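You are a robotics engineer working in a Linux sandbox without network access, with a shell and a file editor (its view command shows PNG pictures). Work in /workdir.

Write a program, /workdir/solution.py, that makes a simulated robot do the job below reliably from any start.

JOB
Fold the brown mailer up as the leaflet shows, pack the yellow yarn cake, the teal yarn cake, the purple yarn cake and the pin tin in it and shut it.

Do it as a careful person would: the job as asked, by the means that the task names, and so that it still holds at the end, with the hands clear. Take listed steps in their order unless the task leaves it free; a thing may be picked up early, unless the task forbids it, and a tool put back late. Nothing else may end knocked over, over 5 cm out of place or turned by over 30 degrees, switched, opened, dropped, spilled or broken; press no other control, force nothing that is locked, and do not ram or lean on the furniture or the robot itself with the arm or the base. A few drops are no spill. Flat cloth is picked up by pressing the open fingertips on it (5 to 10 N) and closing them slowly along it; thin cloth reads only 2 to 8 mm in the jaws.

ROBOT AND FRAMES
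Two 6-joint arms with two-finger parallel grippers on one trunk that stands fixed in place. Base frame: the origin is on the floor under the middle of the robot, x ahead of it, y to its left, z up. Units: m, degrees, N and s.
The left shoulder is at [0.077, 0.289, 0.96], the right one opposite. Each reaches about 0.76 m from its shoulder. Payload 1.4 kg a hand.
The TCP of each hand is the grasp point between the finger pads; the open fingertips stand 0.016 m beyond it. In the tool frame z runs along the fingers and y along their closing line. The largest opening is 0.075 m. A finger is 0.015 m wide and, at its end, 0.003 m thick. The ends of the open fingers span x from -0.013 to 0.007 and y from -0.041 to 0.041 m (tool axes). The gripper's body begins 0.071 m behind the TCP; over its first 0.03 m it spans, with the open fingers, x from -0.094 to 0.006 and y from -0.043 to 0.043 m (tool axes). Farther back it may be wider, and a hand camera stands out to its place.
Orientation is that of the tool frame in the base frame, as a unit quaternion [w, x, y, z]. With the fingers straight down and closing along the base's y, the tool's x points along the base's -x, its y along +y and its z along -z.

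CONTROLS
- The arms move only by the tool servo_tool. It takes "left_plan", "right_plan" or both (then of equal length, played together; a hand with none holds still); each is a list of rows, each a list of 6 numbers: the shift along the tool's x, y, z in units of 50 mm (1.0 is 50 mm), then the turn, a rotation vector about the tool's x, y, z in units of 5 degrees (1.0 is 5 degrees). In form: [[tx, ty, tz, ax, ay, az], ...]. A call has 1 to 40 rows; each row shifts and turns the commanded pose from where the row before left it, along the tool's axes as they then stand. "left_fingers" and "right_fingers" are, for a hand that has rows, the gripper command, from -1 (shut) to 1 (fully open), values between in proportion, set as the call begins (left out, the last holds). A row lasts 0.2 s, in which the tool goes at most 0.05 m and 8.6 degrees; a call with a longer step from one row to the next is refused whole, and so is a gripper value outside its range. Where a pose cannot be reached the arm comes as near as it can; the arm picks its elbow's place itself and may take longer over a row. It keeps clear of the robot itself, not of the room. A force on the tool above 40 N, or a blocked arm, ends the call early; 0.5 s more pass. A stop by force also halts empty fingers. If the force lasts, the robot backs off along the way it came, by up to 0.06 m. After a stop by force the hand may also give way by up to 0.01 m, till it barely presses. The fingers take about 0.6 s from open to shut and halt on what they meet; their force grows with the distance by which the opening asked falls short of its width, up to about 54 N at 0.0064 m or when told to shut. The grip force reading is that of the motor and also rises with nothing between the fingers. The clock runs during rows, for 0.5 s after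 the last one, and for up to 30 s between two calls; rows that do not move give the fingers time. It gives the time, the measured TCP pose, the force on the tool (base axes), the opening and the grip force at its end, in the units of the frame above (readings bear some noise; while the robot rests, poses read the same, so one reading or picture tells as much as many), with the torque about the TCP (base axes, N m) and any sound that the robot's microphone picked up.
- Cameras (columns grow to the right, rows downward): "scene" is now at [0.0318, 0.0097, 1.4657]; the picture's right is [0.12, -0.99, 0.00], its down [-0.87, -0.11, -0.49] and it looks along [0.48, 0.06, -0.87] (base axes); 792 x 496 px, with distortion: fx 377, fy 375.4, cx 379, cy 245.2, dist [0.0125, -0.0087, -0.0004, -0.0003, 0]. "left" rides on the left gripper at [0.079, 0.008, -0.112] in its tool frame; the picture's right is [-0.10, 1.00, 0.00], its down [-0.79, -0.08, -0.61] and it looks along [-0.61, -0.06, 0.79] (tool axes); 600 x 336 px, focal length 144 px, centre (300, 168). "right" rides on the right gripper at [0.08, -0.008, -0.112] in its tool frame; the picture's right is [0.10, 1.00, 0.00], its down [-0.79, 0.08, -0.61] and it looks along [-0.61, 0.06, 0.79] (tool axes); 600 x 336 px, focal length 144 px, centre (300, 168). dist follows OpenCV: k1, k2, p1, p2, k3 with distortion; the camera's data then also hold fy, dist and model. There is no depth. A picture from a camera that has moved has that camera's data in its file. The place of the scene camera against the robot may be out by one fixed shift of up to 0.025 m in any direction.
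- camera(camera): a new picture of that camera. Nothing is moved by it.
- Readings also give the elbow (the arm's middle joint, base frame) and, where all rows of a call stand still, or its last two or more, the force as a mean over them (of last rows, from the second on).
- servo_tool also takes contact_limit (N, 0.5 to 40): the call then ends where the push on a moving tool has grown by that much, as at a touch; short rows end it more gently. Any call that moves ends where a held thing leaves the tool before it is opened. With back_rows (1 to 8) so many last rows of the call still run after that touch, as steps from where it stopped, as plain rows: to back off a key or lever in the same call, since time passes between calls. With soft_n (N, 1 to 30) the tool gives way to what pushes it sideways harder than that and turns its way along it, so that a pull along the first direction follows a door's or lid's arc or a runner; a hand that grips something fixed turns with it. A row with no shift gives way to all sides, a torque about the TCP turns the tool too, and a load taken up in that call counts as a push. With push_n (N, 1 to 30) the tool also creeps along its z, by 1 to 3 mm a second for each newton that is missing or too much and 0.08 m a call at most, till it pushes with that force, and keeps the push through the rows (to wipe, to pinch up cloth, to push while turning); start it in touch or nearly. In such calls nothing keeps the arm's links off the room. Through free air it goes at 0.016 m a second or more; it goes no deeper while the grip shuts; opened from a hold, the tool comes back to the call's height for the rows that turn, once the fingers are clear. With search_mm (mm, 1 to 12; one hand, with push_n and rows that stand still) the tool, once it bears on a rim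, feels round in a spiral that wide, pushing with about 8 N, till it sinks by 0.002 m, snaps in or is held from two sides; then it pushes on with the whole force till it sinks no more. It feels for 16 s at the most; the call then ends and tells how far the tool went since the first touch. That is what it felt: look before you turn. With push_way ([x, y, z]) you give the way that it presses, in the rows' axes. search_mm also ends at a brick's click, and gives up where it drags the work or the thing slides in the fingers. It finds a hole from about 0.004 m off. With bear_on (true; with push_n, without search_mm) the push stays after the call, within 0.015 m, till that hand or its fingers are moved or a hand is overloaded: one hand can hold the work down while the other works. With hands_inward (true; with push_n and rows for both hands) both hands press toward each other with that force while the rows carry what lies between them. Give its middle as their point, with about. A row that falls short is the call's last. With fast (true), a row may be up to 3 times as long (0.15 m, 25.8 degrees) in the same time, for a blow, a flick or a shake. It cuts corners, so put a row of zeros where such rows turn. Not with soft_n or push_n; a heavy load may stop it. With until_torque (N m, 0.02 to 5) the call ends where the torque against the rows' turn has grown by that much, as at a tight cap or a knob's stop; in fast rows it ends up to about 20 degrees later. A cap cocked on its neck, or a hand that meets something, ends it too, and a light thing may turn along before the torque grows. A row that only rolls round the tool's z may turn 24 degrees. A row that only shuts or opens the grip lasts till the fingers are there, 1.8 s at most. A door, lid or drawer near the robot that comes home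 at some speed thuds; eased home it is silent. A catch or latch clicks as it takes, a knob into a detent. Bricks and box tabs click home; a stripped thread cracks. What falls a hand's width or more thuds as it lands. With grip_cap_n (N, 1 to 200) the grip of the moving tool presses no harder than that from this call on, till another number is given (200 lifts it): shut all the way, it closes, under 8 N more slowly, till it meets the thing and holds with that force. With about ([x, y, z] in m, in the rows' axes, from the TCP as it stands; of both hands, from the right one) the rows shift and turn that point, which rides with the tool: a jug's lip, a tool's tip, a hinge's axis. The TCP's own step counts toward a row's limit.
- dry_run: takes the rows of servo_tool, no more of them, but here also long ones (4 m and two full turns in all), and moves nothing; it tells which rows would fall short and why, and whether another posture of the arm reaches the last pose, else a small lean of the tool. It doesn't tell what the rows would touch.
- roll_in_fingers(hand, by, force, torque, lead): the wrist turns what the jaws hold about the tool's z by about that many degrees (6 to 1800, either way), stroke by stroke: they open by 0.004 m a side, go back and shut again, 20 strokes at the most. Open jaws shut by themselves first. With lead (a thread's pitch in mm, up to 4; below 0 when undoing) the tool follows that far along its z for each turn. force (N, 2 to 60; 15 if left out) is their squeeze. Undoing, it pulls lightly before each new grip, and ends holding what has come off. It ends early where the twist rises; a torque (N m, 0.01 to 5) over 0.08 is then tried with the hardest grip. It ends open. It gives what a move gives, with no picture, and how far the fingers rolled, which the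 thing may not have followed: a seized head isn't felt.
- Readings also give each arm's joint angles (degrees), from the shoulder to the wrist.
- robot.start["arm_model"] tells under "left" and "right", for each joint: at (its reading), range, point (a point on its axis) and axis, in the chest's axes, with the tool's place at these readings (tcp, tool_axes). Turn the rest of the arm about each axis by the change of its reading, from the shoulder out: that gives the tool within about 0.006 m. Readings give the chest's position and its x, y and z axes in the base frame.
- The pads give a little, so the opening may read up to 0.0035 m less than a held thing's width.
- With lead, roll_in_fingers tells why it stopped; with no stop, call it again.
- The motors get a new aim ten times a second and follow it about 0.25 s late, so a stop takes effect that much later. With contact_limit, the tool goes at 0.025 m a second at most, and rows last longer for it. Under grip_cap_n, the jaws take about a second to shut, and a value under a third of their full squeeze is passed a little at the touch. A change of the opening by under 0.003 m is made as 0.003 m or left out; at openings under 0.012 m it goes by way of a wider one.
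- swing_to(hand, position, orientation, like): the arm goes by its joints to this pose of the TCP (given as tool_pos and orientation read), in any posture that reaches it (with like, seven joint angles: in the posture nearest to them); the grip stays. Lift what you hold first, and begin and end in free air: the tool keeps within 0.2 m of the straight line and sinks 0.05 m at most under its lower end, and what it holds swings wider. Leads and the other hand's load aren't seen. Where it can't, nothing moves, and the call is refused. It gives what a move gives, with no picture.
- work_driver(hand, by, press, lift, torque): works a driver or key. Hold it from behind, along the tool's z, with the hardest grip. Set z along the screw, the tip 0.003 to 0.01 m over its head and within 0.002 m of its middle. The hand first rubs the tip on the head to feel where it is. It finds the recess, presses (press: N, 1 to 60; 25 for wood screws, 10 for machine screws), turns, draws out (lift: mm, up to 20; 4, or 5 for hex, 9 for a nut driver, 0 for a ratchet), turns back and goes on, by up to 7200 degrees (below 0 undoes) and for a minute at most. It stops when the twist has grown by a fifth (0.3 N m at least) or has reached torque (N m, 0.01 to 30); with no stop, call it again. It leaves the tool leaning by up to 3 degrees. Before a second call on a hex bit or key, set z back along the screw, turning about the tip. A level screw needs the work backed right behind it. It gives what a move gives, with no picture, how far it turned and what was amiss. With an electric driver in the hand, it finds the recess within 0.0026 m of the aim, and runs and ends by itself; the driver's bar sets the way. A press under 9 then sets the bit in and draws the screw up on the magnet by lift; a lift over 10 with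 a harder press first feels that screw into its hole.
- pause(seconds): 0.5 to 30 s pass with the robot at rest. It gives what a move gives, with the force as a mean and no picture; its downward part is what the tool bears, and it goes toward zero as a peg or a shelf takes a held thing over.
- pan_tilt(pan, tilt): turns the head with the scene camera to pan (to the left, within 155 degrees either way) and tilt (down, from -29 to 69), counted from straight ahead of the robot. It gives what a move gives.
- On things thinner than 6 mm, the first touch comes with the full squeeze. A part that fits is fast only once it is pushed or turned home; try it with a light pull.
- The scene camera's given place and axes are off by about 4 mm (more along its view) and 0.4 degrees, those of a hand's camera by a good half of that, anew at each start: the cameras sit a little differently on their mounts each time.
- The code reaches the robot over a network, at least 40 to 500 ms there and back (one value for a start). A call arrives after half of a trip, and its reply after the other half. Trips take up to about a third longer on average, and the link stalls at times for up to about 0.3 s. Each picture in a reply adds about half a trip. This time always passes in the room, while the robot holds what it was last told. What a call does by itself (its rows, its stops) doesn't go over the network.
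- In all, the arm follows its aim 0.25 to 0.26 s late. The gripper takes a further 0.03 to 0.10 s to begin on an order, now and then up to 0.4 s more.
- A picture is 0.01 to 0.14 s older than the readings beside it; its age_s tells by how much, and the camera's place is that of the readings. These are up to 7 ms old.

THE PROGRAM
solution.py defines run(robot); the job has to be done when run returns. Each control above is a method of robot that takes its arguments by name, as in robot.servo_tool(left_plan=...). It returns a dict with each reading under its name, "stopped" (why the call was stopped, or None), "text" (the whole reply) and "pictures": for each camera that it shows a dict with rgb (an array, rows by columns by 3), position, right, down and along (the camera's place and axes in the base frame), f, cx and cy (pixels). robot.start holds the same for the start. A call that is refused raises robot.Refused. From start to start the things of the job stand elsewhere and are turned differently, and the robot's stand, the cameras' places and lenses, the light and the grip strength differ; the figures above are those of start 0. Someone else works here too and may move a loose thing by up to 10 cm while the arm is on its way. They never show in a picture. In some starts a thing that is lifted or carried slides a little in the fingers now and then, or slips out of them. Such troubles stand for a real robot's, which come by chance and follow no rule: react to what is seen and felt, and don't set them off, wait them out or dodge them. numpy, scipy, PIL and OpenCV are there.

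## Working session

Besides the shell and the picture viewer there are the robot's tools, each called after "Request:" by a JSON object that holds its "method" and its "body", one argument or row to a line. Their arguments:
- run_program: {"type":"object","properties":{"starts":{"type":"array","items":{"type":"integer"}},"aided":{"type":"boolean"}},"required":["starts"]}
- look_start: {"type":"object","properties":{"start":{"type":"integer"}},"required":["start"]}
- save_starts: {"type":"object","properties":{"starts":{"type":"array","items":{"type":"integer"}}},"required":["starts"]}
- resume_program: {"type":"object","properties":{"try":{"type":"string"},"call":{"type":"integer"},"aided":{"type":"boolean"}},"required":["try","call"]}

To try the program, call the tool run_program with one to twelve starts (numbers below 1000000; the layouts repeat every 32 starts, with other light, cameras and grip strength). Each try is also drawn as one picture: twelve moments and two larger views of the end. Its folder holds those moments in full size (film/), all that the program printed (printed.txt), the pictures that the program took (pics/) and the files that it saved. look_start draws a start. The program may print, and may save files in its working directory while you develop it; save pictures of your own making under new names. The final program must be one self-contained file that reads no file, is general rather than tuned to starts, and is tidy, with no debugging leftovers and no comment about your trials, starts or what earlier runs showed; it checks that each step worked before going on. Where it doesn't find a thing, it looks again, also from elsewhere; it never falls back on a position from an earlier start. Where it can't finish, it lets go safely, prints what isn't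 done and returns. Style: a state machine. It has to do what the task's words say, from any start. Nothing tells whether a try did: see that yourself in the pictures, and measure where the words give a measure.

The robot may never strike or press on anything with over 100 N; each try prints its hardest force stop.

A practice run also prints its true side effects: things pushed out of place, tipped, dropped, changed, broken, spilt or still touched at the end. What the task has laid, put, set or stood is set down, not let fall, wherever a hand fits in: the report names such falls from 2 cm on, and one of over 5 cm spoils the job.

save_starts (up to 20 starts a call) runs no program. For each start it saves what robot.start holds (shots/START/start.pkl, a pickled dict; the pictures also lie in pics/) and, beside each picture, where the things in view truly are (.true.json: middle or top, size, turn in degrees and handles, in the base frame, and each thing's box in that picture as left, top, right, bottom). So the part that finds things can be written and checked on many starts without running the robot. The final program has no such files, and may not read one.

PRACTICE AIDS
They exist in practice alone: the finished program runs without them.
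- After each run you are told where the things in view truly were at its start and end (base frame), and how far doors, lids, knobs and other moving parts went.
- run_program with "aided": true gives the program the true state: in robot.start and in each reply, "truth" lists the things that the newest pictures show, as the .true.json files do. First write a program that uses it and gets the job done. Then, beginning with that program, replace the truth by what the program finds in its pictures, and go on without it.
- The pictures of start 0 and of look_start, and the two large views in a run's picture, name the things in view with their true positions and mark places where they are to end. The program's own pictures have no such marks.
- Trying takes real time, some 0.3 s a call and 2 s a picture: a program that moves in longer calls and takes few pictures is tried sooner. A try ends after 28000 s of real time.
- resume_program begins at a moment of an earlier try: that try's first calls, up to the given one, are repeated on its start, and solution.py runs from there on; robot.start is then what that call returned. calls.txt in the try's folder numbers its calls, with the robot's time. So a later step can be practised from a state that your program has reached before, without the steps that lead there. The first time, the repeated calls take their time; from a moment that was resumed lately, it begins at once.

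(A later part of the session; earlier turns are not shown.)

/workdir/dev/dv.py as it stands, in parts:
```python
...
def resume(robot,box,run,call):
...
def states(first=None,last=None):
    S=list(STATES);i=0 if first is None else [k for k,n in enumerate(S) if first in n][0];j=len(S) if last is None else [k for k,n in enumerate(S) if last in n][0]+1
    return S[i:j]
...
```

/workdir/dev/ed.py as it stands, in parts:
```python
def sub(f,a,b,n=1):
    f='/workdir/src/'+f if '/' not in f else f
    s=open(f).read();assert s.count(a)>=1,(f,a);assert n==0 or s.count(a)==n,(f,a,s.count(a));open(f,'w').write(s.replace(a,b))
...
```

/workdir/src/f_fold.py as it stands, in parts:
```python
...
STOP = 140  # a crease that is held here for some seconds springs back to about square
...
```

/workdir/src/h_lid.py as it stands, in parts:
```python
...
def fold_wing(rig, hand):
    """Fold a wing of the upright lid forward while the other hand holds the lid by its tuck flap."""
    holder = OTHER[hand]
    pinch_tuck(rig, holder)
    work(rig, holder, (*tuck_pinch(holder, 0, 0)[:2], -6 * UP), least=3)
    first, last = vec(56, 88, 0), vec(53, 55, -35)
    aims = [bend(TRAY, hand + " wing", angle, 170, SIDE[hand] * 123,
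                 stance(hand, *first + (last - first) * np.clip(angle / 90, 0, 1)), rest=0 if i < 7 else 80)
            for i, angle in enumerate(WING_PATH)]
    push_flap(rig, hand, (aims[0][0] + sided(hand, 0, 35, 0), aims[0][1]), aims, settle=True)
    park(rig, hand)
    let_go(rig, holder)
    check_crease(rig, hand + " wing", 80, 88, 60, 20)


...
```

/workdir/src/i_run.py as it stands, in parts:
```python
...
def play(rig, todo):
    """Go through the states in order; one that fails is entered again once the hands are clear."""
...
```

```bash
cd /workdir; cat src/e_table.py
```

```text
# ---------------------------------------------------------------- the table and what stands on it

# Areas in the box frame (x from, x to, y from, y to) for each stage of the mailer: its own, and with what
# the hands need low down.
FLAT, RAISED, LOCKED = STAGES = range(3)
TRAY_AREA = [(-107, 107, -144, 144), (-54, 54, -212, 212)]
BLANK_AREA = TRAY_AREA + [(107, 205, -131, 131), (107, 258, -85, 85)]
AREAS = BLANK_AREA, TRAY_AREA, [(-56, 56, -102, 180)]
ROOMS = (BLANK_AREA + [(-10, 35, -228, 228), (107, 230, -283, 0), (-125, -107, -64, 37)],
         TRAY_AREA + [(-68, 91, -315, 315), (-191, -107, -117, 0), (54, 190, -195, 195)],
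         [(-68, 75, -260, 315), (-195, -54, -120, -70)])
TOLERANCES = (7, 9, 3), (10, 18, 5), (6, 15, 4)
HANDY = vec(390, -20, 0)   # the mailer's place (x, y, yaw) at which both hands reach all of it best
PIVOT = vec(45, 0, 0)      # the point of the blank about which it turns in the least room
TRUNK = vec(155, 880)      # the robot's own body reaches so far forward and so high
HULL = vec(*[(x, y, z) for x in (-94, 7) for y in (-47, 47) for z in (-71, -111)],
           *[(102, y, z) for y in (-22, 22) for z in (-125, -153)],
           *[(x, y, -190) for x in (-86, -2) for y in (-42, 42)])  # corners of the hand, from the fingertips


def seen_from(places, points):
    """Points of the table in the box frame, for each of these places of the mailer."""
    places, points = np.reshape(places, (-1, 1, 3)), np.asarray(points)
    local = (points[..., 0] - places[..., 0] + 1j * (points[..., 1] - places[..., 1])) * np.exp(-1j * RAD * places[..., 2])
    return local.real, local.imag


def apart(points, places, areas):
    """How far each point is from the nearest of the areas, with the mailer at any of the places (below 0: inside)."""
    x, y = seen_from(places, points)
    beyond = np.array([(np.maximum(x0 - x, x - x1), np.maximum(y0 - y, y - y1)) for x0, x1, y0, y1 in areas])
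    return (np.linalg.norm(np.maximum(beyond, 0), axis=1) + np.minimum(beyond.max(1), 0)).min((0, 1))


class Site:
    """The table's edges, the leaflet that leans back on its stand, and where the things to be packed stand."""

    def __init__(self, table, edges, leaflet):
        self.table = table
        self.front, self.right = edges
        self.corner, self.axes = leaflet[0], rz(leaflet[1])
        self.things = {}
        self.packed = []
        self.places = self.work_place(FLAT), self.work_place(RAISED), HANDY + (13, 0, 0)

    def inland(self, points):
        return np.minimum(points[..., 0] - self.front, points[..., 1] - self.right)

    def off_leaflet(self, points):
        depth, width, height = np.moveaxis((points - self.corner) @ self.axes, -1, 0)
        return np.maximum((0.7 * height - depth) / 1.22, -width)

    def stand(self):
        """Points along the two sides of the leaflet's stand that face the work."""
        steps = np.arange(0, 300, 20)[:, None]
        return self.corner + np.r_[steps * self.axes[:, 1], steps[:10] * self.axes[:, 0]]

    def others(self, name=None):
        return np.array([foot for other, foot in self.things.items() if other != name] + [vec(0, 0, 0)])

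    def headroom(self, pose):
        """How far the hand keeps from the leaflet and the robot's body."""
        hull = pose[0] + HULL @ pose[1].T
        return min(self.off_leaflet(np.r_[hull, [pose[0]]]).min(), (hull[:, ::2] - TRUNK).max(1).min() - 20)

    def work_place(self, stage):
        """The handiest place for the mailer at which it, and the left hand behind it, keep off the leaflet."""
        xs, ys = (range(350, 401, 5), range(-130, -19, 5)) if stage == FLAT else (range(380, 401, 2), [HANDY[1]])
        areas = BLANK_AREA if stage == FLAT else TRAY_AREA + [(0, 80, 0, 300)]

        def cost(place):
            crowding = max(0, 12 - apart(self.stand(), place, areas).min()) + max(0, self.front + 66 - place[0])
            return np.abs(place - HANDY) @ (1, 0.7, 0) + 20 * crowding

        return min((vec(x, y, 0) for x in xs for y in ys), key=cost)

    def route(self, start, goal, areas):
        """One or two legs, each a row of places, that lead the mailer round the leaflet to its goal."""
        first, last = (vec(x, y, wrap(yaw)) + rz(yaw) @ PIVOT for x, y, yaw in (start, goal))
        trunk = vec(*[(TRUNK[0] + 15, y) for y in range(-450, 300, 30)])
        gap = min(11, apart(self.stand(), [start, goal], areas).min()) - 3

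        def legs(*bends):
            ways = [np.linspace(a, b, 9) for a, b in zip((first, *bends), (*bends, last))]
            return [way - [rz(yaw) @ PIVOT for yaw in way[:, 2]] for way in ways]

        def cost(route):
            places = np.concatenate(route)
            return (np.linalg.norm(np.diff(places, axis=0) * (1, 1, 2), axis=1).sum() + 40 * len(route)
                    + 40 * max(0, gap - apart(self.stand(), places, areas).min())
                    + 3 * max(0, -apart(trunk, places[2:], areas).min())
                    + 60 * np.sum(apart(self.others(), places, areas) < RADIUS + 8))

        return min([legs()] + [legs(vec(x, y, yaw)) for x in range(360, 481, 20) for y in range(-220, 61, 20)
                               for yaw in np.linspace(first[2], last[2], 5)], key=cost)


# ---------------------------------------------------------------- carrying things

LEAN = 25  # a thing is held with the hand leaning so far, as it has to lean over the tray's wall


def around(foot, name, axes, up=UP):
    """The pose in which the fingers' ends lie along the upper part of a round thing that stands at foot."""
    return foot + up * max(THINGS[name][0] - 9, 13) + axes[:, 2] * 8, axes


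def in_tray(rig, foot):
    return "left rim" in rig.locked and apart([foot], rig.belief["box"], [(-45, 45, -80, 80)])[0] < 0


def tray_grip(rig, hand, name, slot):
    """The grip on a thing at this place of the tray: the hand keeps off the lid by tipping what is near it."""
    tip = ry(np.interp(slot[0], (-20, -3, 20), (0, -10, -18)))
    foot = vec(*slot, CARD + RADIUS * abs(tip[2, 0]))
    return placed(rig, around(foot, name, tip @ stance(hand, LEAN, 90, 90), tip[:, 2]))[0][:2]


def best_grip(rig, hand, name, foot, lean=LEAN):
    """The grip on a thing at this place that keeps clear of its neighbours, the leaflet and the robot, or None."""
    def merit(toward):
        place, axes = grip = around(foot, name, stance(hand, lean, toward, toward))
        fingers = place + vec(*[(x, y, z) for x, z in ((0, 0), (-25, -22), (-45, -45)) for y in (-38, 38)]) @ axes.T
        offsets = fingers[:, None] - rig.site.others(name)
        neighbours = np.maximum(np.linalg.norm(offsets[..., :2], axis=-1) - RADIUS - 7, offsets[..., 2] - 30).min()
        return min(neighbours, rig.site.headroom(grip), rig.site.headroom(above(grip, 60)), 15) - 0.03 * abs(toward - 50)

    if in_tray(rig, foot):
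        return tray_grip(rig, hand, name, np.ravel(seen_from(rig.belief["box"], [foot])))
    for toward in sorted(range(-60, 151, 15), key=merit, reverse=True):
        grip = around(foot, name, stance(hand, lean, toward, toward))
        if merit(toward) > -2 and reaches(rig, hand, [grip, above(grip, 60)]):
            return grip
    return None


def nearer_hand(foot):
    return "left" if foot[1] > 0 else "right"


def free_spot(rig, hand, name, room, lean):
    """The nearest place out of the way at which this hand can set a thing down and pack it from later, or None."""
    site, source = rig.site, rig.site.things[name]
    spots = vec(*[(x, y, site.table) for x in range(240, 641, 10) for y in range(-480, 501, 10)])
    spots = spots[(site.inland(spots) > 30) & (site.off_leaflet(spots) > 45) & (room(spots) > RADIUS + 14)
                  & (np.linalg.norm(spots[:, None] - site.others(name), axis=-1).min(1) > 70)
                  & (SIDE[hand] * spots[:, 1] > 0)]
    order = np.argsort(np.linalg.norm(spots - source, axis=1) + np.abs(spots[:, 0] - 400) / 3 - 3 * np.minimum(room(spots), 55))
    for spot in spots[order[:60]]:
        if all(best_grip(rig, hand, name, spot, angle) for angle in {lean, LEAN}):
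            return spot
    return None


def locate(rig, *names):
    """Find these things anywhere on the table: with the head camera, and failing that with the hands' cameras."""
    missing = set(names)
    for view in itertools.chain(glances(rig), overviews(rig)) if missing else ():
        for name in sorted(missing):
            foot = find_thing(view, rig.belief, rig.site, name)
            if foot is not None:
                rig.site.things[name] = foot
                missing.remove(name)
        if not missing:
            break
    if missing:
        raise Failure(f"the {min(missing)} is not to be seen")


def take(rig, hand, name, lean=LEAN):
    """Hover over a thing, see with the hand's camera that it is still there, and grip it."""
    site = rig.site
    for _ in range(3):
        expected = site.things[name]
        grip = best_grip(rig, hand, name, expected, lean)
        if grip is None:
            raise Failure(f"the {hand} hand cannot get at the {name}")
        rig.move({hand: above(grip, 70)}, {hand: 54 if in_tray(rig, expected) else 70}, step=30, hold=3, grip_cap_n=200)
        del site.things[name]
        foot = find_thing(rig.view(hand), rig.belief, site, name, expected, (130, 130))
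        if foot is None:
            break
        site.things[name] = foot
        if np.linalg.norm(foot - expected) < 12:
            grip = grip[0] + foot - expected, grip[1]
            rig.move({hand: [above(grip, 40), grip]}, step=10)
            rig.settle([hand], 1.5, 2)
            rig.move({hand: grip}, {hand: 0}, hold=8, grip_cap_n=6)
            if not holds(rig, hand):
                break
            rig.carried = hand, name, grip
            return grip
    raise Failure(f"the {name} was not where the hand went for it")


def holds(rig, hand):
    return 22 < rig.width(hand) < 52


def haul(rig, path, **options):
    """Move the hand that carries a thing, and make sure that it still has it."""
    hand, name, _ = rig.carried
    rig.move({hand: path}, **options)
    if not holds(rig, hand):
        raise Failure(f"the {name} slipped from the fingers")


def low_way(rig, goal):
    """Poses that take the carried thing to just above the goal, no higher than the things on the way call for."""
    _, name, grip = rig.carried
    line = np.linspace(grip[0], goal[0], 30)[:, None, :2]
    height = 10 if np.linalg.norm(line - rig.site.others(name)[:, :2], axis=-1).min() > 62 else 40
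    return [above(grip, height), above(goal, height)]


def set_down(rig, pose, spare=18):
    """Lower the carried thing until it stands, open the fingers by so much and raise them."""
    hand = rig.carried[0]
    haul(rig, [above(pose, 2), (*pose, -0.8 * UP)], step=8, least=2)
    rig.carried = None
    rig.move({hand: pose}, {hand: rig.width(hand) + spare}, hold=3, grip_cap_n=200)
    rig.move({hand: above(pose, 60)}, step=15, hold=0)


def put_aside(rig, name, room):
    """Carry a thing out of the way; where its own side of the table has no room, pass it to the other hand."""
    site, hand = rig.site, nearer_hand(rig.site.things[name])
    for hand in (hand, OTHER[hand]):
        lean = next((lean for lean in (LEAN, 35, 45, 15) if best_grip(rig, hand, name, site.things[name], lean)), None)
        if lean is not None:
            break
    else:
        raise Failure(f"neither hand can get at the {name}")
    spot = free_spot(rig, hand, name, room, lean)
    if spot is None:
        spot = passing_spot(rig, hand, name, lean)
    goal = best_grip(rig, hand, name, spot, lean)
    take(rig, hand, name, lean)
    haul(rig, low_way(rig, goal), step=20)
    set_down(rig, goal)
    site.things[name] = spot
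    park(rig, hand)


def passing_spot(rig, hand, name, lean):
    """A place just over the table's middle, on the flat blank if need be, that both hands reach."""
    site = rig.site
    for x in (400, 340, 460):
        spot = sided(hand, x, -20, site.table)
        spot[2] += CARD * (apart([spot], rig.belief["box"], BLANK_AREA)[0] < RADIUS / 2)
        if (not rig.shape and np.linalg.norm(site.others(name) - spot, axis=1).min() > 70
                and best_grip(rig, hand, name, spot, lean) and best_grip(rig, OTHER[hand], name, spot)):
            return spot
    raise Failure(f"there is no room to put the {name} aside")


# ---------------------------------------------------------------- sliding the mailer

DRAG, GIVE = 2.3, 5  # the force (N) that slides the pressed card, and how far the fingers move before it does
BLANK_GRIPS = [(x, s * y) for x, y in ((0, 180), (0, 125), (80, 115), (-80, 115), (165, 100), (0, 55), (160, 45), (235, 50))
               for s in (1, -1)]


def pressing(rig, hand, grip, places, stances):
    """Poses in which the shut fingers ride on this point of the mailer through these places, or None."""
    points = [vec(x, y, rig.site.table + CARD) + rz(yaw) @ vec(*grip, 0) for x, y, yaw in places]
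    for axes in stances if rig.site.inland(np.array(points)).min() > 10 else ():
        poses = [touching(point, UP, axes) for point in points]
        if min(map(rig.site.headroom, poses)) > 0 and reaches(rig, hand, [above(poses[0], 50), poses[-1], above(poses[-1], 50)]):
            return poses
    return None


def sliding_paths(rig, places):
    """For each hand a path on the mailer: far apart on the flat blank, on the floor once its walls are bent."""
    options = {}
    for hand in HANDS:
        if rig.shape:
            grips, stances = [(-5, SIDE[hand] * 60)], [rz(places[0][2]) @ stance(hand, 30, 90, 90)]
        else:
            grips, stances = BLANK_GRIPS, [stance(hand, 15, 90), stance(hand, 25, 45), stance(hand, 35, 45)]
        options[hand] = [path for grip in grips if (path := pressing(rig, hand, grip, places, stances))]

    def merit(pair):
        left, right = (np.array([pose[0] for pose in path]) for path in pair)
        awkward = sum(np.abs(path[:, 0] - 400).max() for path in (left, right)) + np.abs(left + right)[:, 1].max()
        return min(np.linalg.norm(left[0] - right[0]), 260) - awkward / 4 - 20 * max(0, 140 - (left - right)[:, 1].min())

    pairs = list(itertools.product(options["left"], options["right"]))
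    if not pairs or not rig.shape and merit(max(pairs, key=merit)) < 0:
        return None
    return dict(zip(HANDS, max(pairs, key=merit)))


def slide(rig, leg):
    """Press both hands on the mailer and take it along this leg, as far as they can follow it in one stroke."""
    for count in (9, 7, 5, 3):
        places = leg[:count:2]
        if (count == 3 or abs(places[-1][2] - places[0][2]) < 50) and (paths := sliding_paths(rig, places)):
            break
    else:
        raise Failure("the hands cannot get at the mailer to slide it")
    press, level = -8 * UP, vec(1, 1, 0)
    rig.move({hand: above(paths[hand][0], 50) for hand in HANDS}, dict.fromkeys(HANDS, 0), step=30, grip_cap_n=200)
    rig.move({hand: [above(paths[hand][0], 1), (*paths[hand][0], press)] for hand in HANDS}, step=10, least=3, hold=1)
    landed, pull = {hand: rig.miss(hand) * level for hand in HANDS}, dict.fromkeys(HANDS, 0)
    for i in range(1, len(places)):
        aims = {}
        for hand in HANDS:
            way = paths[hand][i][0] - paths[hand][i - 1][0]
            way /= max(np.linalg.norm(way), 2)
            aims[hand] = paths[hand][i][0] + GIVE * way, paths[hand][i][1], press + DRAG * way + pull[hand]
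        rig.move(aims, step=10, least=3, hold=1)
        pull = {hand: np.clip(pull[hand] + (rig.miss(hand) * level - landed[hand]) / 20, -2, 2) for hand in HANDS}
    rig.move({hand: [rig.tip(hand), above(rig.tip(hand), 70)] for hand in HANDS}, step=20, least=2, hold=0)
    park(rig, *HANDS)
    rig.belief.reset(WHERE["box"], places[-1], 1)


def front_grip(hand, angle):
    """The pose in which the fingers pinch the raised front wall."""
    return on_panel({"front": angle}, "front", -84, SIDE[hand] * 38), ry(angle - 90) @ stance(hand, 35, 90, 90)


def tow(rig, leg):
    """Pinch the raised front wall and lead the mailer along this leg."""
    for hand in HANDS[::1 if leg[0][1] > HANDY[1] else -1]:
        place, axes = grip = front_grip(hand, rig.belief.angles()["front"])
        path = [(vec(x, y, rig.site.table) + rz(yaw) @ place, rz(yaw) @ axes) for x, y, yaw in leg]
        if reaches(rig, hand, [above(path[0], 55), *path[::4]]):
            break
    else:
        raise Failure("the hands cannot get at the mailer to move it")
    pinch(rig, hand, above(grip, 55), grip, 28, 20)
    rig.move({hand: path[1:]}, step=10)
    rig.settle([hand], 1.5, 3)
    let_go(rig, hand)
    rig.belief.reset(WHERE["box"], leg[-1], 1)


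def arrange(rig, stage):
    """Get the mailer to its work place, with the things out of its way and out of the hands' way."""
    site, areas, goal = rig.site, AREAS[stage], rig.site.places[stage]
    tolerance = TOLERANCES[max(stage, bool(rig.shape))]
    for _ in range(16):
        look(rig)
        for name in site.things:
            foot = find_thing(rig.seen, rig.belief, site, name, site.things[name], (130, 130))
            site.things[name] = site.things[name] if foot is None else foot
        locate(rig, *set(THINGS) - set(site.things) - set(site.packed))
        place = rig.belief["box"] * (1, 1, 0) + (0, 0, wrap(rig.belief["box"][2]))
        legs = site.route(place, goal, areas) if np.any(np.abs(place - goal) > tolerance) else []
        if len(legs) > 1 and np.all(np.abs(legs[0][-1] - place) < (12, 12, 4)):
            del legs[0]

        def room(points):
            return np.min([apart(points, np.concatenate([[place], *legs]), areas),
                           *(apart(points, site.places[later], ROOMS[later]) for later in STAGES[stage:])], axis=0)

        blocking = [name for name, foot in site.things.items() if room([foot])[0] < RADIUS + 5 and not in_tray(rig, foot)]
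        if blocking:
            put_aside(rig, min(blocking, key=lambda name: room([site.things[name]])[0]), room)
        elif legs:
            (tow if rig.shape.get("front", 0) > 45 else slide)(rig, legs[0])
        else:
            return
    raise Failure("the mailer does not get to its work place")
```

```bash
cd /workdir; cat src/f_fold.py
```

```text
# ---------------------------------------------------------------- folding the tray

STOP = 140  # a crease that is held here for some seconds springs back to about square
STIFF = {"front": 3.1, "back": 3.1, "lid": 2.8, "tuck": 2.6, "ear": 0.8, "wing": 1.1}  # N mm for a degree


def spring(stiffness, angle, rest=0):
    """The torque (N mm) with which a crease resists at this angle: it yields beyond some ten degrees."""
    return stiffness * max(0, min(angle - rest, 0.42 * angle + 6))


def bend(angles, name, angle, x, y, axes, rest=0, extra=0, opening=0, finger=None):
    """The aim at which a fingertip, on the outside of a panel at (x, y), holds its crease at this angle."""
    frame, shift = panel_frames({**angles, name: angle})[name]
    _, point, axis, _ = PANELS[name]
    radius = np.linalg.norm(np.cross(vec(x, y, CARD / 2) - point, axis))
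    force = spring(STIFF[name.split()[-1]], angle, rest) / radius + extra
    return *touching(frame @ vec(x, y, 0) + shift, -frame[:, 2], axes, opening, finger), force * frame[:, 2]


def check_crease(rig, name, least, *guesses):
    """Look how far a crease stays folded; it has to be at least so far."""
    angle = look(rig, *({name: guess} for guess in guesses))[name]
    if angle < least:
        raise Failure(f"the {name} stands at {angle:.0f} degrees only")


def look_held(rig, held):
    """Find the mailer while a hand holds these creases at these angles; they spring back afterwards."""
    shape = dict(rig.shape)
    look(rig, held, spread=2)
    rig.shape = shape


def pry(rig, hand, crease, outward, length, axes, tilt):
    """Raise a flat flap a little: one finger pins the card behind its crease, the other levers its edge up."""
    hinge, span = np.cross(outward, UP), length + 14
    level, wide = -132 / span, min(75, span + 8)
    corner = UP * 6.5 * abs(axes[2, 0])
    closing = axes[:, 1] * np.sign(axes[:, 1] @ outward)

    def aim(height, angle, opening, down=0, inward=0, share=0):
        lever, behind = turn(hinge * angle), 16 if opening > span else 14
        place = crease + UP * (CARD + height) - outward * behind + lever @ (corner + closing * opening / 2)
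        return place, lever @ axes, np.r_[-down * UP - inward * outward, np.cross(outward * span * share / 2, down * UP)]

    work(rig, hand, aim(30, level, wide), wide, step=30)
    work(rig, hand, aim(6, level, wide), step=8)
    rig.settle([hand], 1, 3)
    work(rig, hand, [aim(0, level, wide, 4), aim(0, level, wide, 7)], step=3)
    press = 22 if length > 45 else 13
    work(rig, hand, aim(0, level, span, press, 2.5, 0.6), 0, least=4, hold=6, grip_cap_n=1 + 0.3 * press)
    if rig.width(hand) > length - 3:
        work(rig, hand, aim(0, level + 2, span, press, 2.5, 1), least=3, hold=0)
        work(rig, hand, aim(0, tilt, span, press, 2.5, 1), step=10, hold=6)
    work(rig, hand, aim(25, tilt - 5, span), rig.width(hand) + 4, step=10, grip_cap_n=200)


def pry_flap(rig, hand, name):
    """Lift a flap's edge off the table, so that a finger gets under it later."""
    lean = np.interp(SIDE[hand] * rig.belief["box"][1], (-100, -30), (20, 0))
    crease, outward, length, axes, tilt, least = {
        "front": ((-54, 35, 0), (-1, 0, 0), 52.5, stance(hand, 8, 90, 90), 40, 23),
        "wing": ((168, 87.2, 0), (0, 1, 0), 43.8, stance(hand, 30), 30, 9),
        "inner": ((0, 158.1, 0), (0, 1, 0), 50.4, stance(hand, lean), 42, 10)}[name.split()[-1]]
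    pry(rig, hand, sided(hand, *crease), sided(hand, *outward), length, axes, tilt)
    lift_off(rig, hand, 40)
    park(rig, hand)
    check_crease(rig, name, least, tilt / 2, 0)


def raise_back(rig):
    """Scoop the lid up by its wing, which raises the back wall, and then crease that wall from behind."""
    hand, scoop = "right", stance("right", 62, 75, -15)

    def under(x, y, z):
        return touching(sided(hand, x, y, z), UP, scoop, 72, -UP)

    def lifted(angle, radius, y=64):
        return bend({}, "back", angle, 54 + radius, -y, ry(-min(0.5 * angle, 40)) @ scoop, opening=72, finger=-UP)

    def pushed(angle, radius=46, y=68, toward=90, extra=0):
        return bend({}, "back", angle, 54 + radius, -y, stance(hand, 52, toward, toward - 90), 50, extra)

    rest = rig.belief.angles()["back"]
    hold_down(rig, "left", -25, 30, stance("left", 42, 0, 90))
    if rest < 30:
        work(rig, hand, under(150, 165, 40), 72, step=30)
        work(rig, hand, under(150, 143, 0.5), step=10)
        work(rig, hand, [under(150, 110, 0.5), (*under(148, 64, 1.5), sided(hand, 0, -1.5, 0))], step=6)
        rising = (10, 92), (25, 85), (40, 78), (57, 70), (75, 65), (90, 62), (105, 62)
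        work(rig, hand, [lifted(*stage) for stage in rising], step=8, hold=10)
        work(rig, hand, [lifted(75, 65), lifted(50, 70)[:2], lifted(35, 80)[:2], lifted(35, 80, 150)[:2]], step=12)
    else:
        work(rig, hand, above(pushed(6, 95, 190, 80), 50), 0, step=30)
    work(rig, hand, pushed(6, 95, 160, 80), 0, step=12)
    work(rig, hand, [pushed(6, 95, toward=80), pushed(30, 65), pushed(55, 52)] +
         [pushed(angle) for angle in (75, 90, 105, 120, STOP)], step=10)
    work(rig, hand, pushed(STOP, extra=3), least=3, hold=30)
    work(rig, hand, [pushed(120), pushed(100)[:2], pushed(65)[:2], pushed(55, 60, 170)[:2]], step=12)
    lift_off(rig, hand)
    lift_off(rig, "left")
    park(rig, *HANDS)
    check_crease(rig, "back", 62, 75, 50, 25, 0)


def swing_front(rig):
    """Pinch the front wall and turn it about its crease, as far as the raised lid leaves room for the hand."""
    hand, rest = "right", rig.belief.angles()["front"]
    first = max(60, rest + 10)
    inward, up = ry(first) @ UP, ry(first) @ vec(-1, 0, 0)
    edge = on_panel({"front": rest}, "front", -106.5, -58)
    depth = min(22, (edge[2] - 11) / up[2])
    across = depth * np.tan((first - rest) * RAD)

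    def gripping(angle):
        return on_panel({"front": angle}, "front", depth - 106.5, -58), ry(angle - 90) @ stance(hand, 35, 90, 90)

    around, axes = edge + inward * (across / 2 + 3) - up * depth, gripping(first)[1]
    work(rig, hand, (around - axes[:, 2] * 55, axes), across + 24, step=30)
    work(rig, hand, (around, axes), step=8)
    rig.settle([hand], 2, 2)
    work(rig, hand, gripping(first), 0, least=4, hold=4, grip_cap_n=30)
    work(rig, hand, [(*gripping(angle), -UP) for angle in (80, 95, 108)], step=15, hold=20)
    work(rig, hand, [gripping(angle) for angle in (90, 65)], step=15, hold=0)
    work(rig, hand, gripping(63), 24, grip_cap_n=200)
    lift_off(rig, hand)
    park(rig, hand)
    check_crease(rig, "front", 48, 60, 30)


def crease_front(rig):
    """Press the front wall over to its stop from outside."""
    hand = "right"

    def pushed(angle, extra=0):
        axes = stance(hand, 45, np.interp(angle, (60, 100), (55, 90)), 90)
        return bend({}, "front", angle, -96, -32, axes, 55, extra)

    work(rig, hand, above(pushed(38), 50), 0, step=30)
    hold_down(rig, "left", 10, 25, stance("left", 42, 90, 90))
    work(rig, hand, pushed(38), step=10)
    work(rig, hand, [pushed(angle) for angle in (60, 80, 100, 120, STOP)], step=8)
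    work(rig, hand, pushed(STOP, extra=10), least=3, hold=50)
    work(rig, hand, [pushed(120), pushed(100)[:2], pushed(72)[:2]], step=12)
    lift_off(rig, hand)
    lift_off(rig, "left")
    park(rig, *HANDS)
    check_crease(rig, "front", 62, 80, 55)
    rig.shape["front"] = 76  # seen edge-on from the head, it shows no more than that it has passed the check


def hold_front(rig, hand):
    """Pinch the front wall and press it on the table: that holds the mailer and keeps the wall upright."""
    grip = front_grip(hand, rig.belief.angles()["front"])
    pinch(rig, hand, above(grip, 55), grip, 28, 20)
    work(rig, hand, (*front_grip(hand, 87), -8 * UP), least=3)
    look_held(rig, {"front": 87})


EAR_STANCES = {"front": (vec(38, 55, 90), vec(48, 100, 90)), "back": (vec(22, 62, -83), vec(31, 60, -74))}
EAR_PATH = ((-26, 18), (0, 18), (30, 18), (60, 18), (90, 18), (112, 18), (STOP, 17), (115, 16), (95, 16), (62, 16))


def push_flap(rig, hand, approach, aims, settle=False):
    """Fold a small flap over with the shut fingertips: the last three aims let it spring back."""
    work(rig, hand, [approach, aims[0]], 0, step=25)
    work(rig, hand, aims[1:-3], step=8, hold=0)
    if settle:
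        rig.settle([hand], 1.5, 3)
    rig.reading = rig.robot.pause(seconds=5)
    work(rig, hand, aims[-3:], step=8)
    lift_off(rig, hand)


def fold_ears(rig, hand):
    """Fold both ears of one side in while the other hand holds the front wall."""
    hold_front(rig, OTHER[hand])
    for wall, way in (("back", 1), ("front", -1)):
        first, last = EAR_STANCES[wall]
        aims = [bend(rig.belief.angles(), f"{hand} {wall} ear", angle, way * (54 + height), SIDE[hand] * 133,
                     stance(hand, *first + (last - first) * np.clip(angle / 90, 0, 1)),
                     rest=0 if i < 7 else 80, extra=wall == "front" and angle == STOP)
                for i, (angle, height) in enumerate(EAR_PATH)]
        push_flap(rig, hand, (aims[0][0] + sided(hand, -10 * (wall == "front"), 32, 38), aims[0][1]), aims)
    park(rig, hand)
    let_go(rig, OTHER[hand])
    rig.shape.update({"back": min(rig.shape["back"], 72), hand + " front ear": 90})
    check_crease(rig, hand + " back ear", 60, 82, 40, 0)


def rolled(hand, outer, roll):
    """The creases of a side: the outer wall's, and the two at its top, which share the roll."""
    rim = np.interp(roll, (25, 90), (0, 35))
    return {hand + " outer": outer, hand + " rim": rim, hand + " inner": roll - rim}


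def side_aim(hand, outer, roll, radius, tilt, lean, opening, finger, force=0.8):
    """The aim at which one fingertip holds the side so far rolled up, bearing on its inner wall."""
    frame, shift = panel_frames(rolled(hand, outer, roll))[hand + " inner"]
    axes = rx(-SIDE[hand] * tilt) @ stance(hand, lean)
    place = frame @ sided(hand, 0, 158.1 + radius, 0) + shift
    return *touching(place, -frame[:, 2], axes, opening, sided(hand, 0, finger, 0)), force * frame[:, 2]


def raise_side(rig, hand, most):
    """Scoop a side up until its outer wall stands; it sinks back about half way."""
    def under(y, z):
        return touching(sided(hand, 0, y, z), UP, rx(-SIDE[hand] * 62) @ stance(hand, 18), 60, -UP)

    rising = (10, 22, 18), (25, 28, 18), (45, 36, 20), (68, 46, 24), (most, 56, 28)
    hold_front(rig, OTHER[hand])
    work(rig, hand, under(228, 40), 60, step=30)
    work(rig, hand, under(222, 1.5), step=10)
    work(rig, hand, under(190, 1.5), step=6)
    work(rig, hand, [side_aim(hand, outer, roll, 30, 62, lean, 60, 1) for outer, roll, lean in rising], step=8, hold=20)
    work(rig, hand, [side_aim(hand, outer, roll, 30, 62, 28, 60, 1, 0) for outer, roll in ((68, 46), (50, 38), (30, 30))],
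         step=10)
    lift_off(rig, hand)
    park(rig, hand)
    let_go(rig, OTHER[hand])
    rig.shape[hand + " inner"] = 20
    check_crease(rig, hand + " outer", 32, 47, 20, 0)


def ear_grip(hand, back, ear=90):
    """The pose in which the fingers pinch a folded back ear."""
    name = hand + " back ear"
    frame, shift = panel_frames({"back": back, name: ear})[name]
    square = panel_frames({"back": 90, name: 90})[name][0]
    return frame @ sided(hand, 84, 123, CARD / 2) + shift, frame @ square.T @ stance(hand, 48)


def hold_back_ear(rig, hand):
    """Pinch a back ear, which lets the hand hold the mailer down and draw the back wall upright."""
    angles = rig.belief.angles()
    grip = ear_grip(hand, angles["back"], angles[hand + " back ear"])
    pinch(rig, hand, above(grip, 60), grip, 30, 20)
    work(rig, hand, (*ear_grip(hand, 78), -7 * UP), least=3)
    look_held(rig, {"back": 78, hand + " back ear": 90})


def hold_side(rig, hand):
    """Pinch a finished side wall and press it on the table."""
    grip = sided(hand, -7, 94.8, 41), stance(hand, 57)
    pinch(rig, hand, (grip[0] + vec(-8, 0, 80), grip[1]), grip, 30, 15, 10)
    work(rig, hand, (*grip, -7 * UP), least=3)
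    look(rig)


ROLL = [  # the outer wall's angle, the roll, the hand's tilt and lean, its opening
    [(40, 24, 50, 36, 48), (57, 24, 48, 38, 48), (75, 28, 42, 40, 48), (88, 45, 36, 42, 48), (89, 70, 30, 42, 48),
     (90, 92, 22, 42, 48), (90, 108, 15, 42, 48)],
    [(90, 130, 8, 42, 40)], [(90, 148, 3, 42, 31)]]


def twist_aim(hand, twist, down, torque):
    """The aim of a pinch on the doubled side wall that is turned inwards by this angle.

    The outer pad bears on the wall's top while the inner fingertip drags the inner wall down.
    """
    sine, cosine, thick = np.sin(twist * RAD), np.cos(twist * RAD), 9.8
    axes = rx(SIDE[hand] * twist) @ stance(hand, 38)
    depth = (22 + thick * sine) / cosine
    opening = thick * cosine + depth * sine
    place = sided(hand, 0, 99.7 - thick, 57.6 - depth) + sided(hand, 0, cosine, sine) * opening / 2
    return place, axes, vec(0, 0, -down, SIDE[hand] * torque, 0, 0)


def roll_side(rig, hand, first):
    """Roll an inner wall over the ears, pinch the doubled wall and twist it till the tabs click into the floor."""
    holder, clicks = OTHER[hand], rig.clicks
    (hold_back_ear if first else hold_side)(rig, holder)
    start = side_aim(hand, 25, 24, 37, 50, 36, 48, -1)[:2]
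    work(rig, hand, above(start, 60), 48, step=30)
    work(rig, hand, start, step=15)
    for stage in ROLL:
        work(rig, hand, [side_aim(hand, outer, roll, 37, tilt, lean, opening, -1, 2 if 40 < roll < 120 else 1)
                         for outer, roll, tilt, lean, opening in stage], stage[-1][4], step=8, hold=3)
        if first and stage is ROLL[0]:
            work(rig, holder, (*ear_grip(holder, 89), -7 * UP), least=3)
    work(rig, hand, twist_aim(hand, 5, 2, 0), 22, least=4, hold=3)
    work(rig, hand, twist_aim(hand, 5, 6, 400), 0, hold=8, grip_cap_n=200)
    let_go(rig, holder)
    twists = (10, 1000), (17, 1500), (24, 1800), (32, 2000)
    work(rig, hand, [twist_aim(hand, twist, 12, torque) for twist, torque in twists], least=3, hold=30)
    work(rig, hand, twist_aim(hand, 26, 6, 600), 0, least=4, hold=3, grip_cap_n=15)
    work(rig, hand, twist_aim(hand, 10, 2, 0), 0, least=4, hold=1)
    work(rig, hand, twist_aim(hand, 5, 0, 0), 34, least=3, hold=1, grip_cap_n=200)
    lift_off(rig, hand)
    park(rig, hand)
    square = {"front", "back", *(f"{hand} {name}" for name in ("front ear", "back ear", "outer", "rim", "inner"))}
    angles = look(rig, dict.fromkeys(square - rig.locked, 90), rolled(hand, 60, 100), rolled(hand, 48, 24), spread=6)
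    if rig.clicks == clicks or angles[hand + " outer"] < 78:
        raise Failure(f"the tabs of the {hand} wall did not click into the floor")
    rig.locked |= square
```

```bash
cd /workdir; python3 - <<'E'
exec(open('/workdir/dev/ed.py').read())
sub('src/h_lid.py','SIDE[hand] * 123,','SIDE[hand] * np.interp(angle, (90, 153), (114, 119)),')
sub('src/f_fold.py','way * (54 + height), SIDE[hand] * 133,','way * (54 + height),\n                     SIDE[hand] * np.interp(angle, (100, STOP), (129, 133)),')
E
cat dev/ed.py; grep -n "interp(angle" src/*.py
cat > solution.py <<'E'
exec(open('/workdir/dev/dv.py').read())
@dev
def run(robot,box):
    rig=resume(robot,box,96,602)
    play(rig,states('fold the left wing'))
E
```

```text
def sub(f,a,b,n=1):
    f='/workdir/src/'+f if '/' not in f else f
    s=open(f).read();assert s.count(a)>=1,(f,a);assert n==0 or s.count(a)==n,(f,a,s.count(a));open(f,'w').write(s.replace(a,b))
def between(f,a,b,new):
    f='/workdir/src/'+f if '/' not in f else f
    s=open(f).read();i=s.index(a);j=s.index(b,i) if b else len(s);open(f,'w').write(s[:i]+new+s[j:])
src/f_fold.py:139:        axes = stance(hand, 45, np.interp(angle, (60, 100), (55, 90)), 90)
src/f_fold.py:184:                     SIDE[hand] * np.interp(angle, (100, STOP), (129, 133)),
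src/h_lid.py:36:    aims = [bend(TRAY, hand + " wing", angle, 170, SIDE[hand] * np.interp(angle, (90, 153), (114, 119)),
```

Request:
{"method": "resume_program", "body": {
  "try": "096_start12",
  "call": 602,
  "aided": true
}}

```text
start 12: the program ran to its end; ended at 1742 s after 137 calls; force stops 0; side effects: none; picture: runs/098_start12/film.png
truly, at the start (base frame, m): brown mailer middle [0.384, -0.015, 0.721], turned -78.0 degrees; yellow yarn cake middle [0.503, -0.303, 0.734], turned 29.0 degrees; brown mailer inside top [0.388, -0.015, 0.723], turned -78.0 degrees; teal yarn cake middle [0.309, -0.266, 0.734], turned -35.0 degrees; purple yarn cake middle [0.41, 0.251, 0.734], turned -152.0 degrees; pin tin middle [0.492, 0.182, 0.73], turned 15.0 degrees; brown mailer right front ear middle [0.33, -0.147, 0.721], turned to -0.0 degrees (shut 90.0, open 0.0); brown mailer right wall top middle [0.415, -0.167, 0.721], turned to 0.0 degrees (shut 90.0, open 0.0); brown mailer right inner wall middle [0.421, -0.196, 0.721], turned to 0.0 degrees (shut 90.0, open 0.0); brown mailer right outer wall middle [0.409, -0.138, 0.721], turned to -0.0 degrees (shut 90.0, open 0.0); brown mailer right back ear middle [0.485, -0.116, 0.721], turned to 0.0 degrees (shut 90.0, open 0.0); brown mailer front wall middle [0.305, -0.031, 0.721], turned to 0.0 degrees (shut 90.0, open 0.0); brown mailer back wall middle [0.463, 0.001, 0.721], turned to -0.0 degrees (shut 90.0, open 0.0); brown mailer right lid wing middle [0.562, -0.087, 0.721], turned to 0.0 degrees (shut 90.0, open 0.0); brown mailer lid middle [0.54, 0.016, 0.721], turned to -0.0 degrees (shut 90.0, open 0.0); brown mailer left front ear middle [0.283, 0.085, 0.721], turned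 to -0.0 degrees (shut 90.0, open 0.0)
truly, at the end (base frame, m): brown mailer middle [0.398, -0.007, 0.721], turned -91.0 degrees; yellow yarn cake middle [0.396, -0.064, 0.737], turned 75.0 degrees; brown mailer inside top [0.402, -0.007, 0.723], turned -91.0 degrees; teal yarn cake middle [0.414, -0.026, 0.737], turned -8.0 degrees; purple yarn cake middle [0.415, 0.058, 0.737], turned 173.0 degrees; pin tin middle [0.403, 0.017, 0.733], turned -20.0 degrees; brown mailer right lid wing middle [0.431, -0.096, 0.827], turned to 85.3 degrees (shut 90.0, open 0.0); brown mailer right wall top middle [0.398, -0.102, 0.776], turned to 71.5 degrees (shut 90.0, open 0.0); brown mailer right outer wall middle [0.398, -0.106, 0.748], turned to 89.8 degrees (shut 90.0, open 0.0); brown mailer left lid wing middle [0.433, 0.081, 0.827], turned to 86.0 degrees (shut 90.0, open 0.0); brown mailer right inner wall middle [0.398, -0.099, 0.751], turned to 107.3 degrees (shut 90.0, open 0.0); brown mailer left wall top middle [0.399, 0.088, 0.775], turned to 88.7 degrees (shut 90.0, open 0.0); brown mailer left outer wall middle [0.399, 0.091, 0.748], turned to 89.5 degrees (shut 90.0, open 0.0); brown mailer left inner wall middle [0.399, 0.084, 0.749], turned to 90.5 degrees (shut 90.0, open 0.0); brown mailer tuck flap middle [0.429, -0.008, 0.889], turned to 61.9 degrees (shut 90.0, open 0.0)
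truly, parts that move: brown mailer right front ear turns from 90 (shut) to 0 (open) degrees: -0 at the start, -0 to -0 on the way, -0 at the end; brown mailer right wall top turns from 90 (shut) to 0 (open) degrees: 0 at the start, 0 to 77.1 on the way, 71.5 at the end; brown mailer right inner wall turns from 90 (shut) to 0 (open) degrees: 0 at the start, 0 to 107.5 on the way, 107.3 at the end; brown mailer right outer wall turns from 90 (shut) to 0 (open) degrees: -0 at the start, -0 to 89.9 on the way, 89.8 at the end; brown mailer right back ear turns from 90 (shut) to 0 (open) degrees: 0 at the start, 0 to 0 on the way, 0 at the end; brown mailer front wall turns from 90 (shut) to 0 (open) degrees: 0 at the start, 0 to 89.5 on the way, 89.5 at the end; brown mailer back wall turns from 90 (shut) to 0 (open) degrees: -0 at the start, -0 to 90.4 on the way, 90.2 at the end; brown mailer right lid wing turns from 90 (shut) to 0 (open) degrees: 0 at the start, 0 to 151.8 on the way, 85.3 at the end
Could not fold the tuck flap: the tuck stands at 36 degrees only
Could not fold the tuck flap: the left hand did not get hold of the card
Could not fold the tuck flap: the left hand did not get hold of the card
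Could not fold the tuck flap: the left hand did not get hold of the card
Not done: fold the tuck flap; shut the lid
END call 739
```

```bash
cd /workdir; cat runs/098_start12/log.txt; ls runs/098_start12/pics | tail -30
```

```text
  [603] box[399. -16.  -1.] e[ 0.3 -1.1 -0.1] Lo:90/90 Lr:89/90 Li:90/90 Lw:0/-3 Ro:90/90 Rr:77/90 Ri:102/90 Rw:10/11 front:?/90 back:?/90 Lfe:?/90 Lbe:?/90 Rfe:?/90 Rbe:?/90
[603] t1424 >> fold the left wing
  [623] box[399. -14.  -1.] e[ 0.5 -0.9 -0.2] Lw:86/87
  [624] box[399. -14.  -1.] e[ 0.4 -0.9 -0.2]
[624] t1476 >> fold the right wing
  [642] box[400. -13.  -1.] e[ 0.  -1.7 -0.2] Rw:85/87
  [643] box[400. -13.  -1.] e[ 0.1 -1.7 -0.2]
[643] t1527 >> fold the tuck flap
  [650] box[400. -12.  -1.] e[-0.3 -0.6 -0.2] front:89/90 back:90/90
  [671] box[399. -12.  -1.] e[ 0.6 -1.3  0.3] tuck:62/36 Rr:76/90 Ri:104/90
Could not fold the tuck flap: the tuck stands at 36 degrees only
  [672] box[399. -12.  -1.] e[ 0.7 -1.3  0.3]
[672] t1594 >> fold the tuck flap
  [679] box[399. -12.  -1.] e[-0.1 -1.6  0.4]
Could not fold the tuck flap: the left hand did not get hold of the card
  [694] box[399. -12.  -1.] e[ 0.5 -1.4  0.2]
[694] t1644 >> fold the tuck flap
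  [702] box[399. -10.  -1.] e[-0.  -1.2  0.1] Ri:106/90
Could not fold the tuck flap: the left hand did not get hold of the card
  [717] box[399. -10.  -1.] e[ 0.7 -1.3  0.2] Rr:73/90
[717] t1693 >> fold the tuck flap
  [725] box[399.  -8.  -1.] e[ 0.4 -1.4  0.2]
Could not fold the tuck flap: the left hand did not get hold of the card
Not done: fold the tuck flap; shut the lid
END call 739
672_scene.json
672_scene.png
673_scene.json
673_scene.png
693_scene.json
693_scene.png
694_scene.json
694_scene.png
712_scene.json
712_scene.png
713_scene.json
713_scene.png
720_scene.json
720_scene.png
741_scene.json
741_scene.png
742_scene.json
742_scene.png
749_scene.json
749_scene.png
764_scene.json
764_scene.png
772_scene.json
772_scene.png
787_scene.json
787_scene.png
795_scene.json
795_scene.png
```

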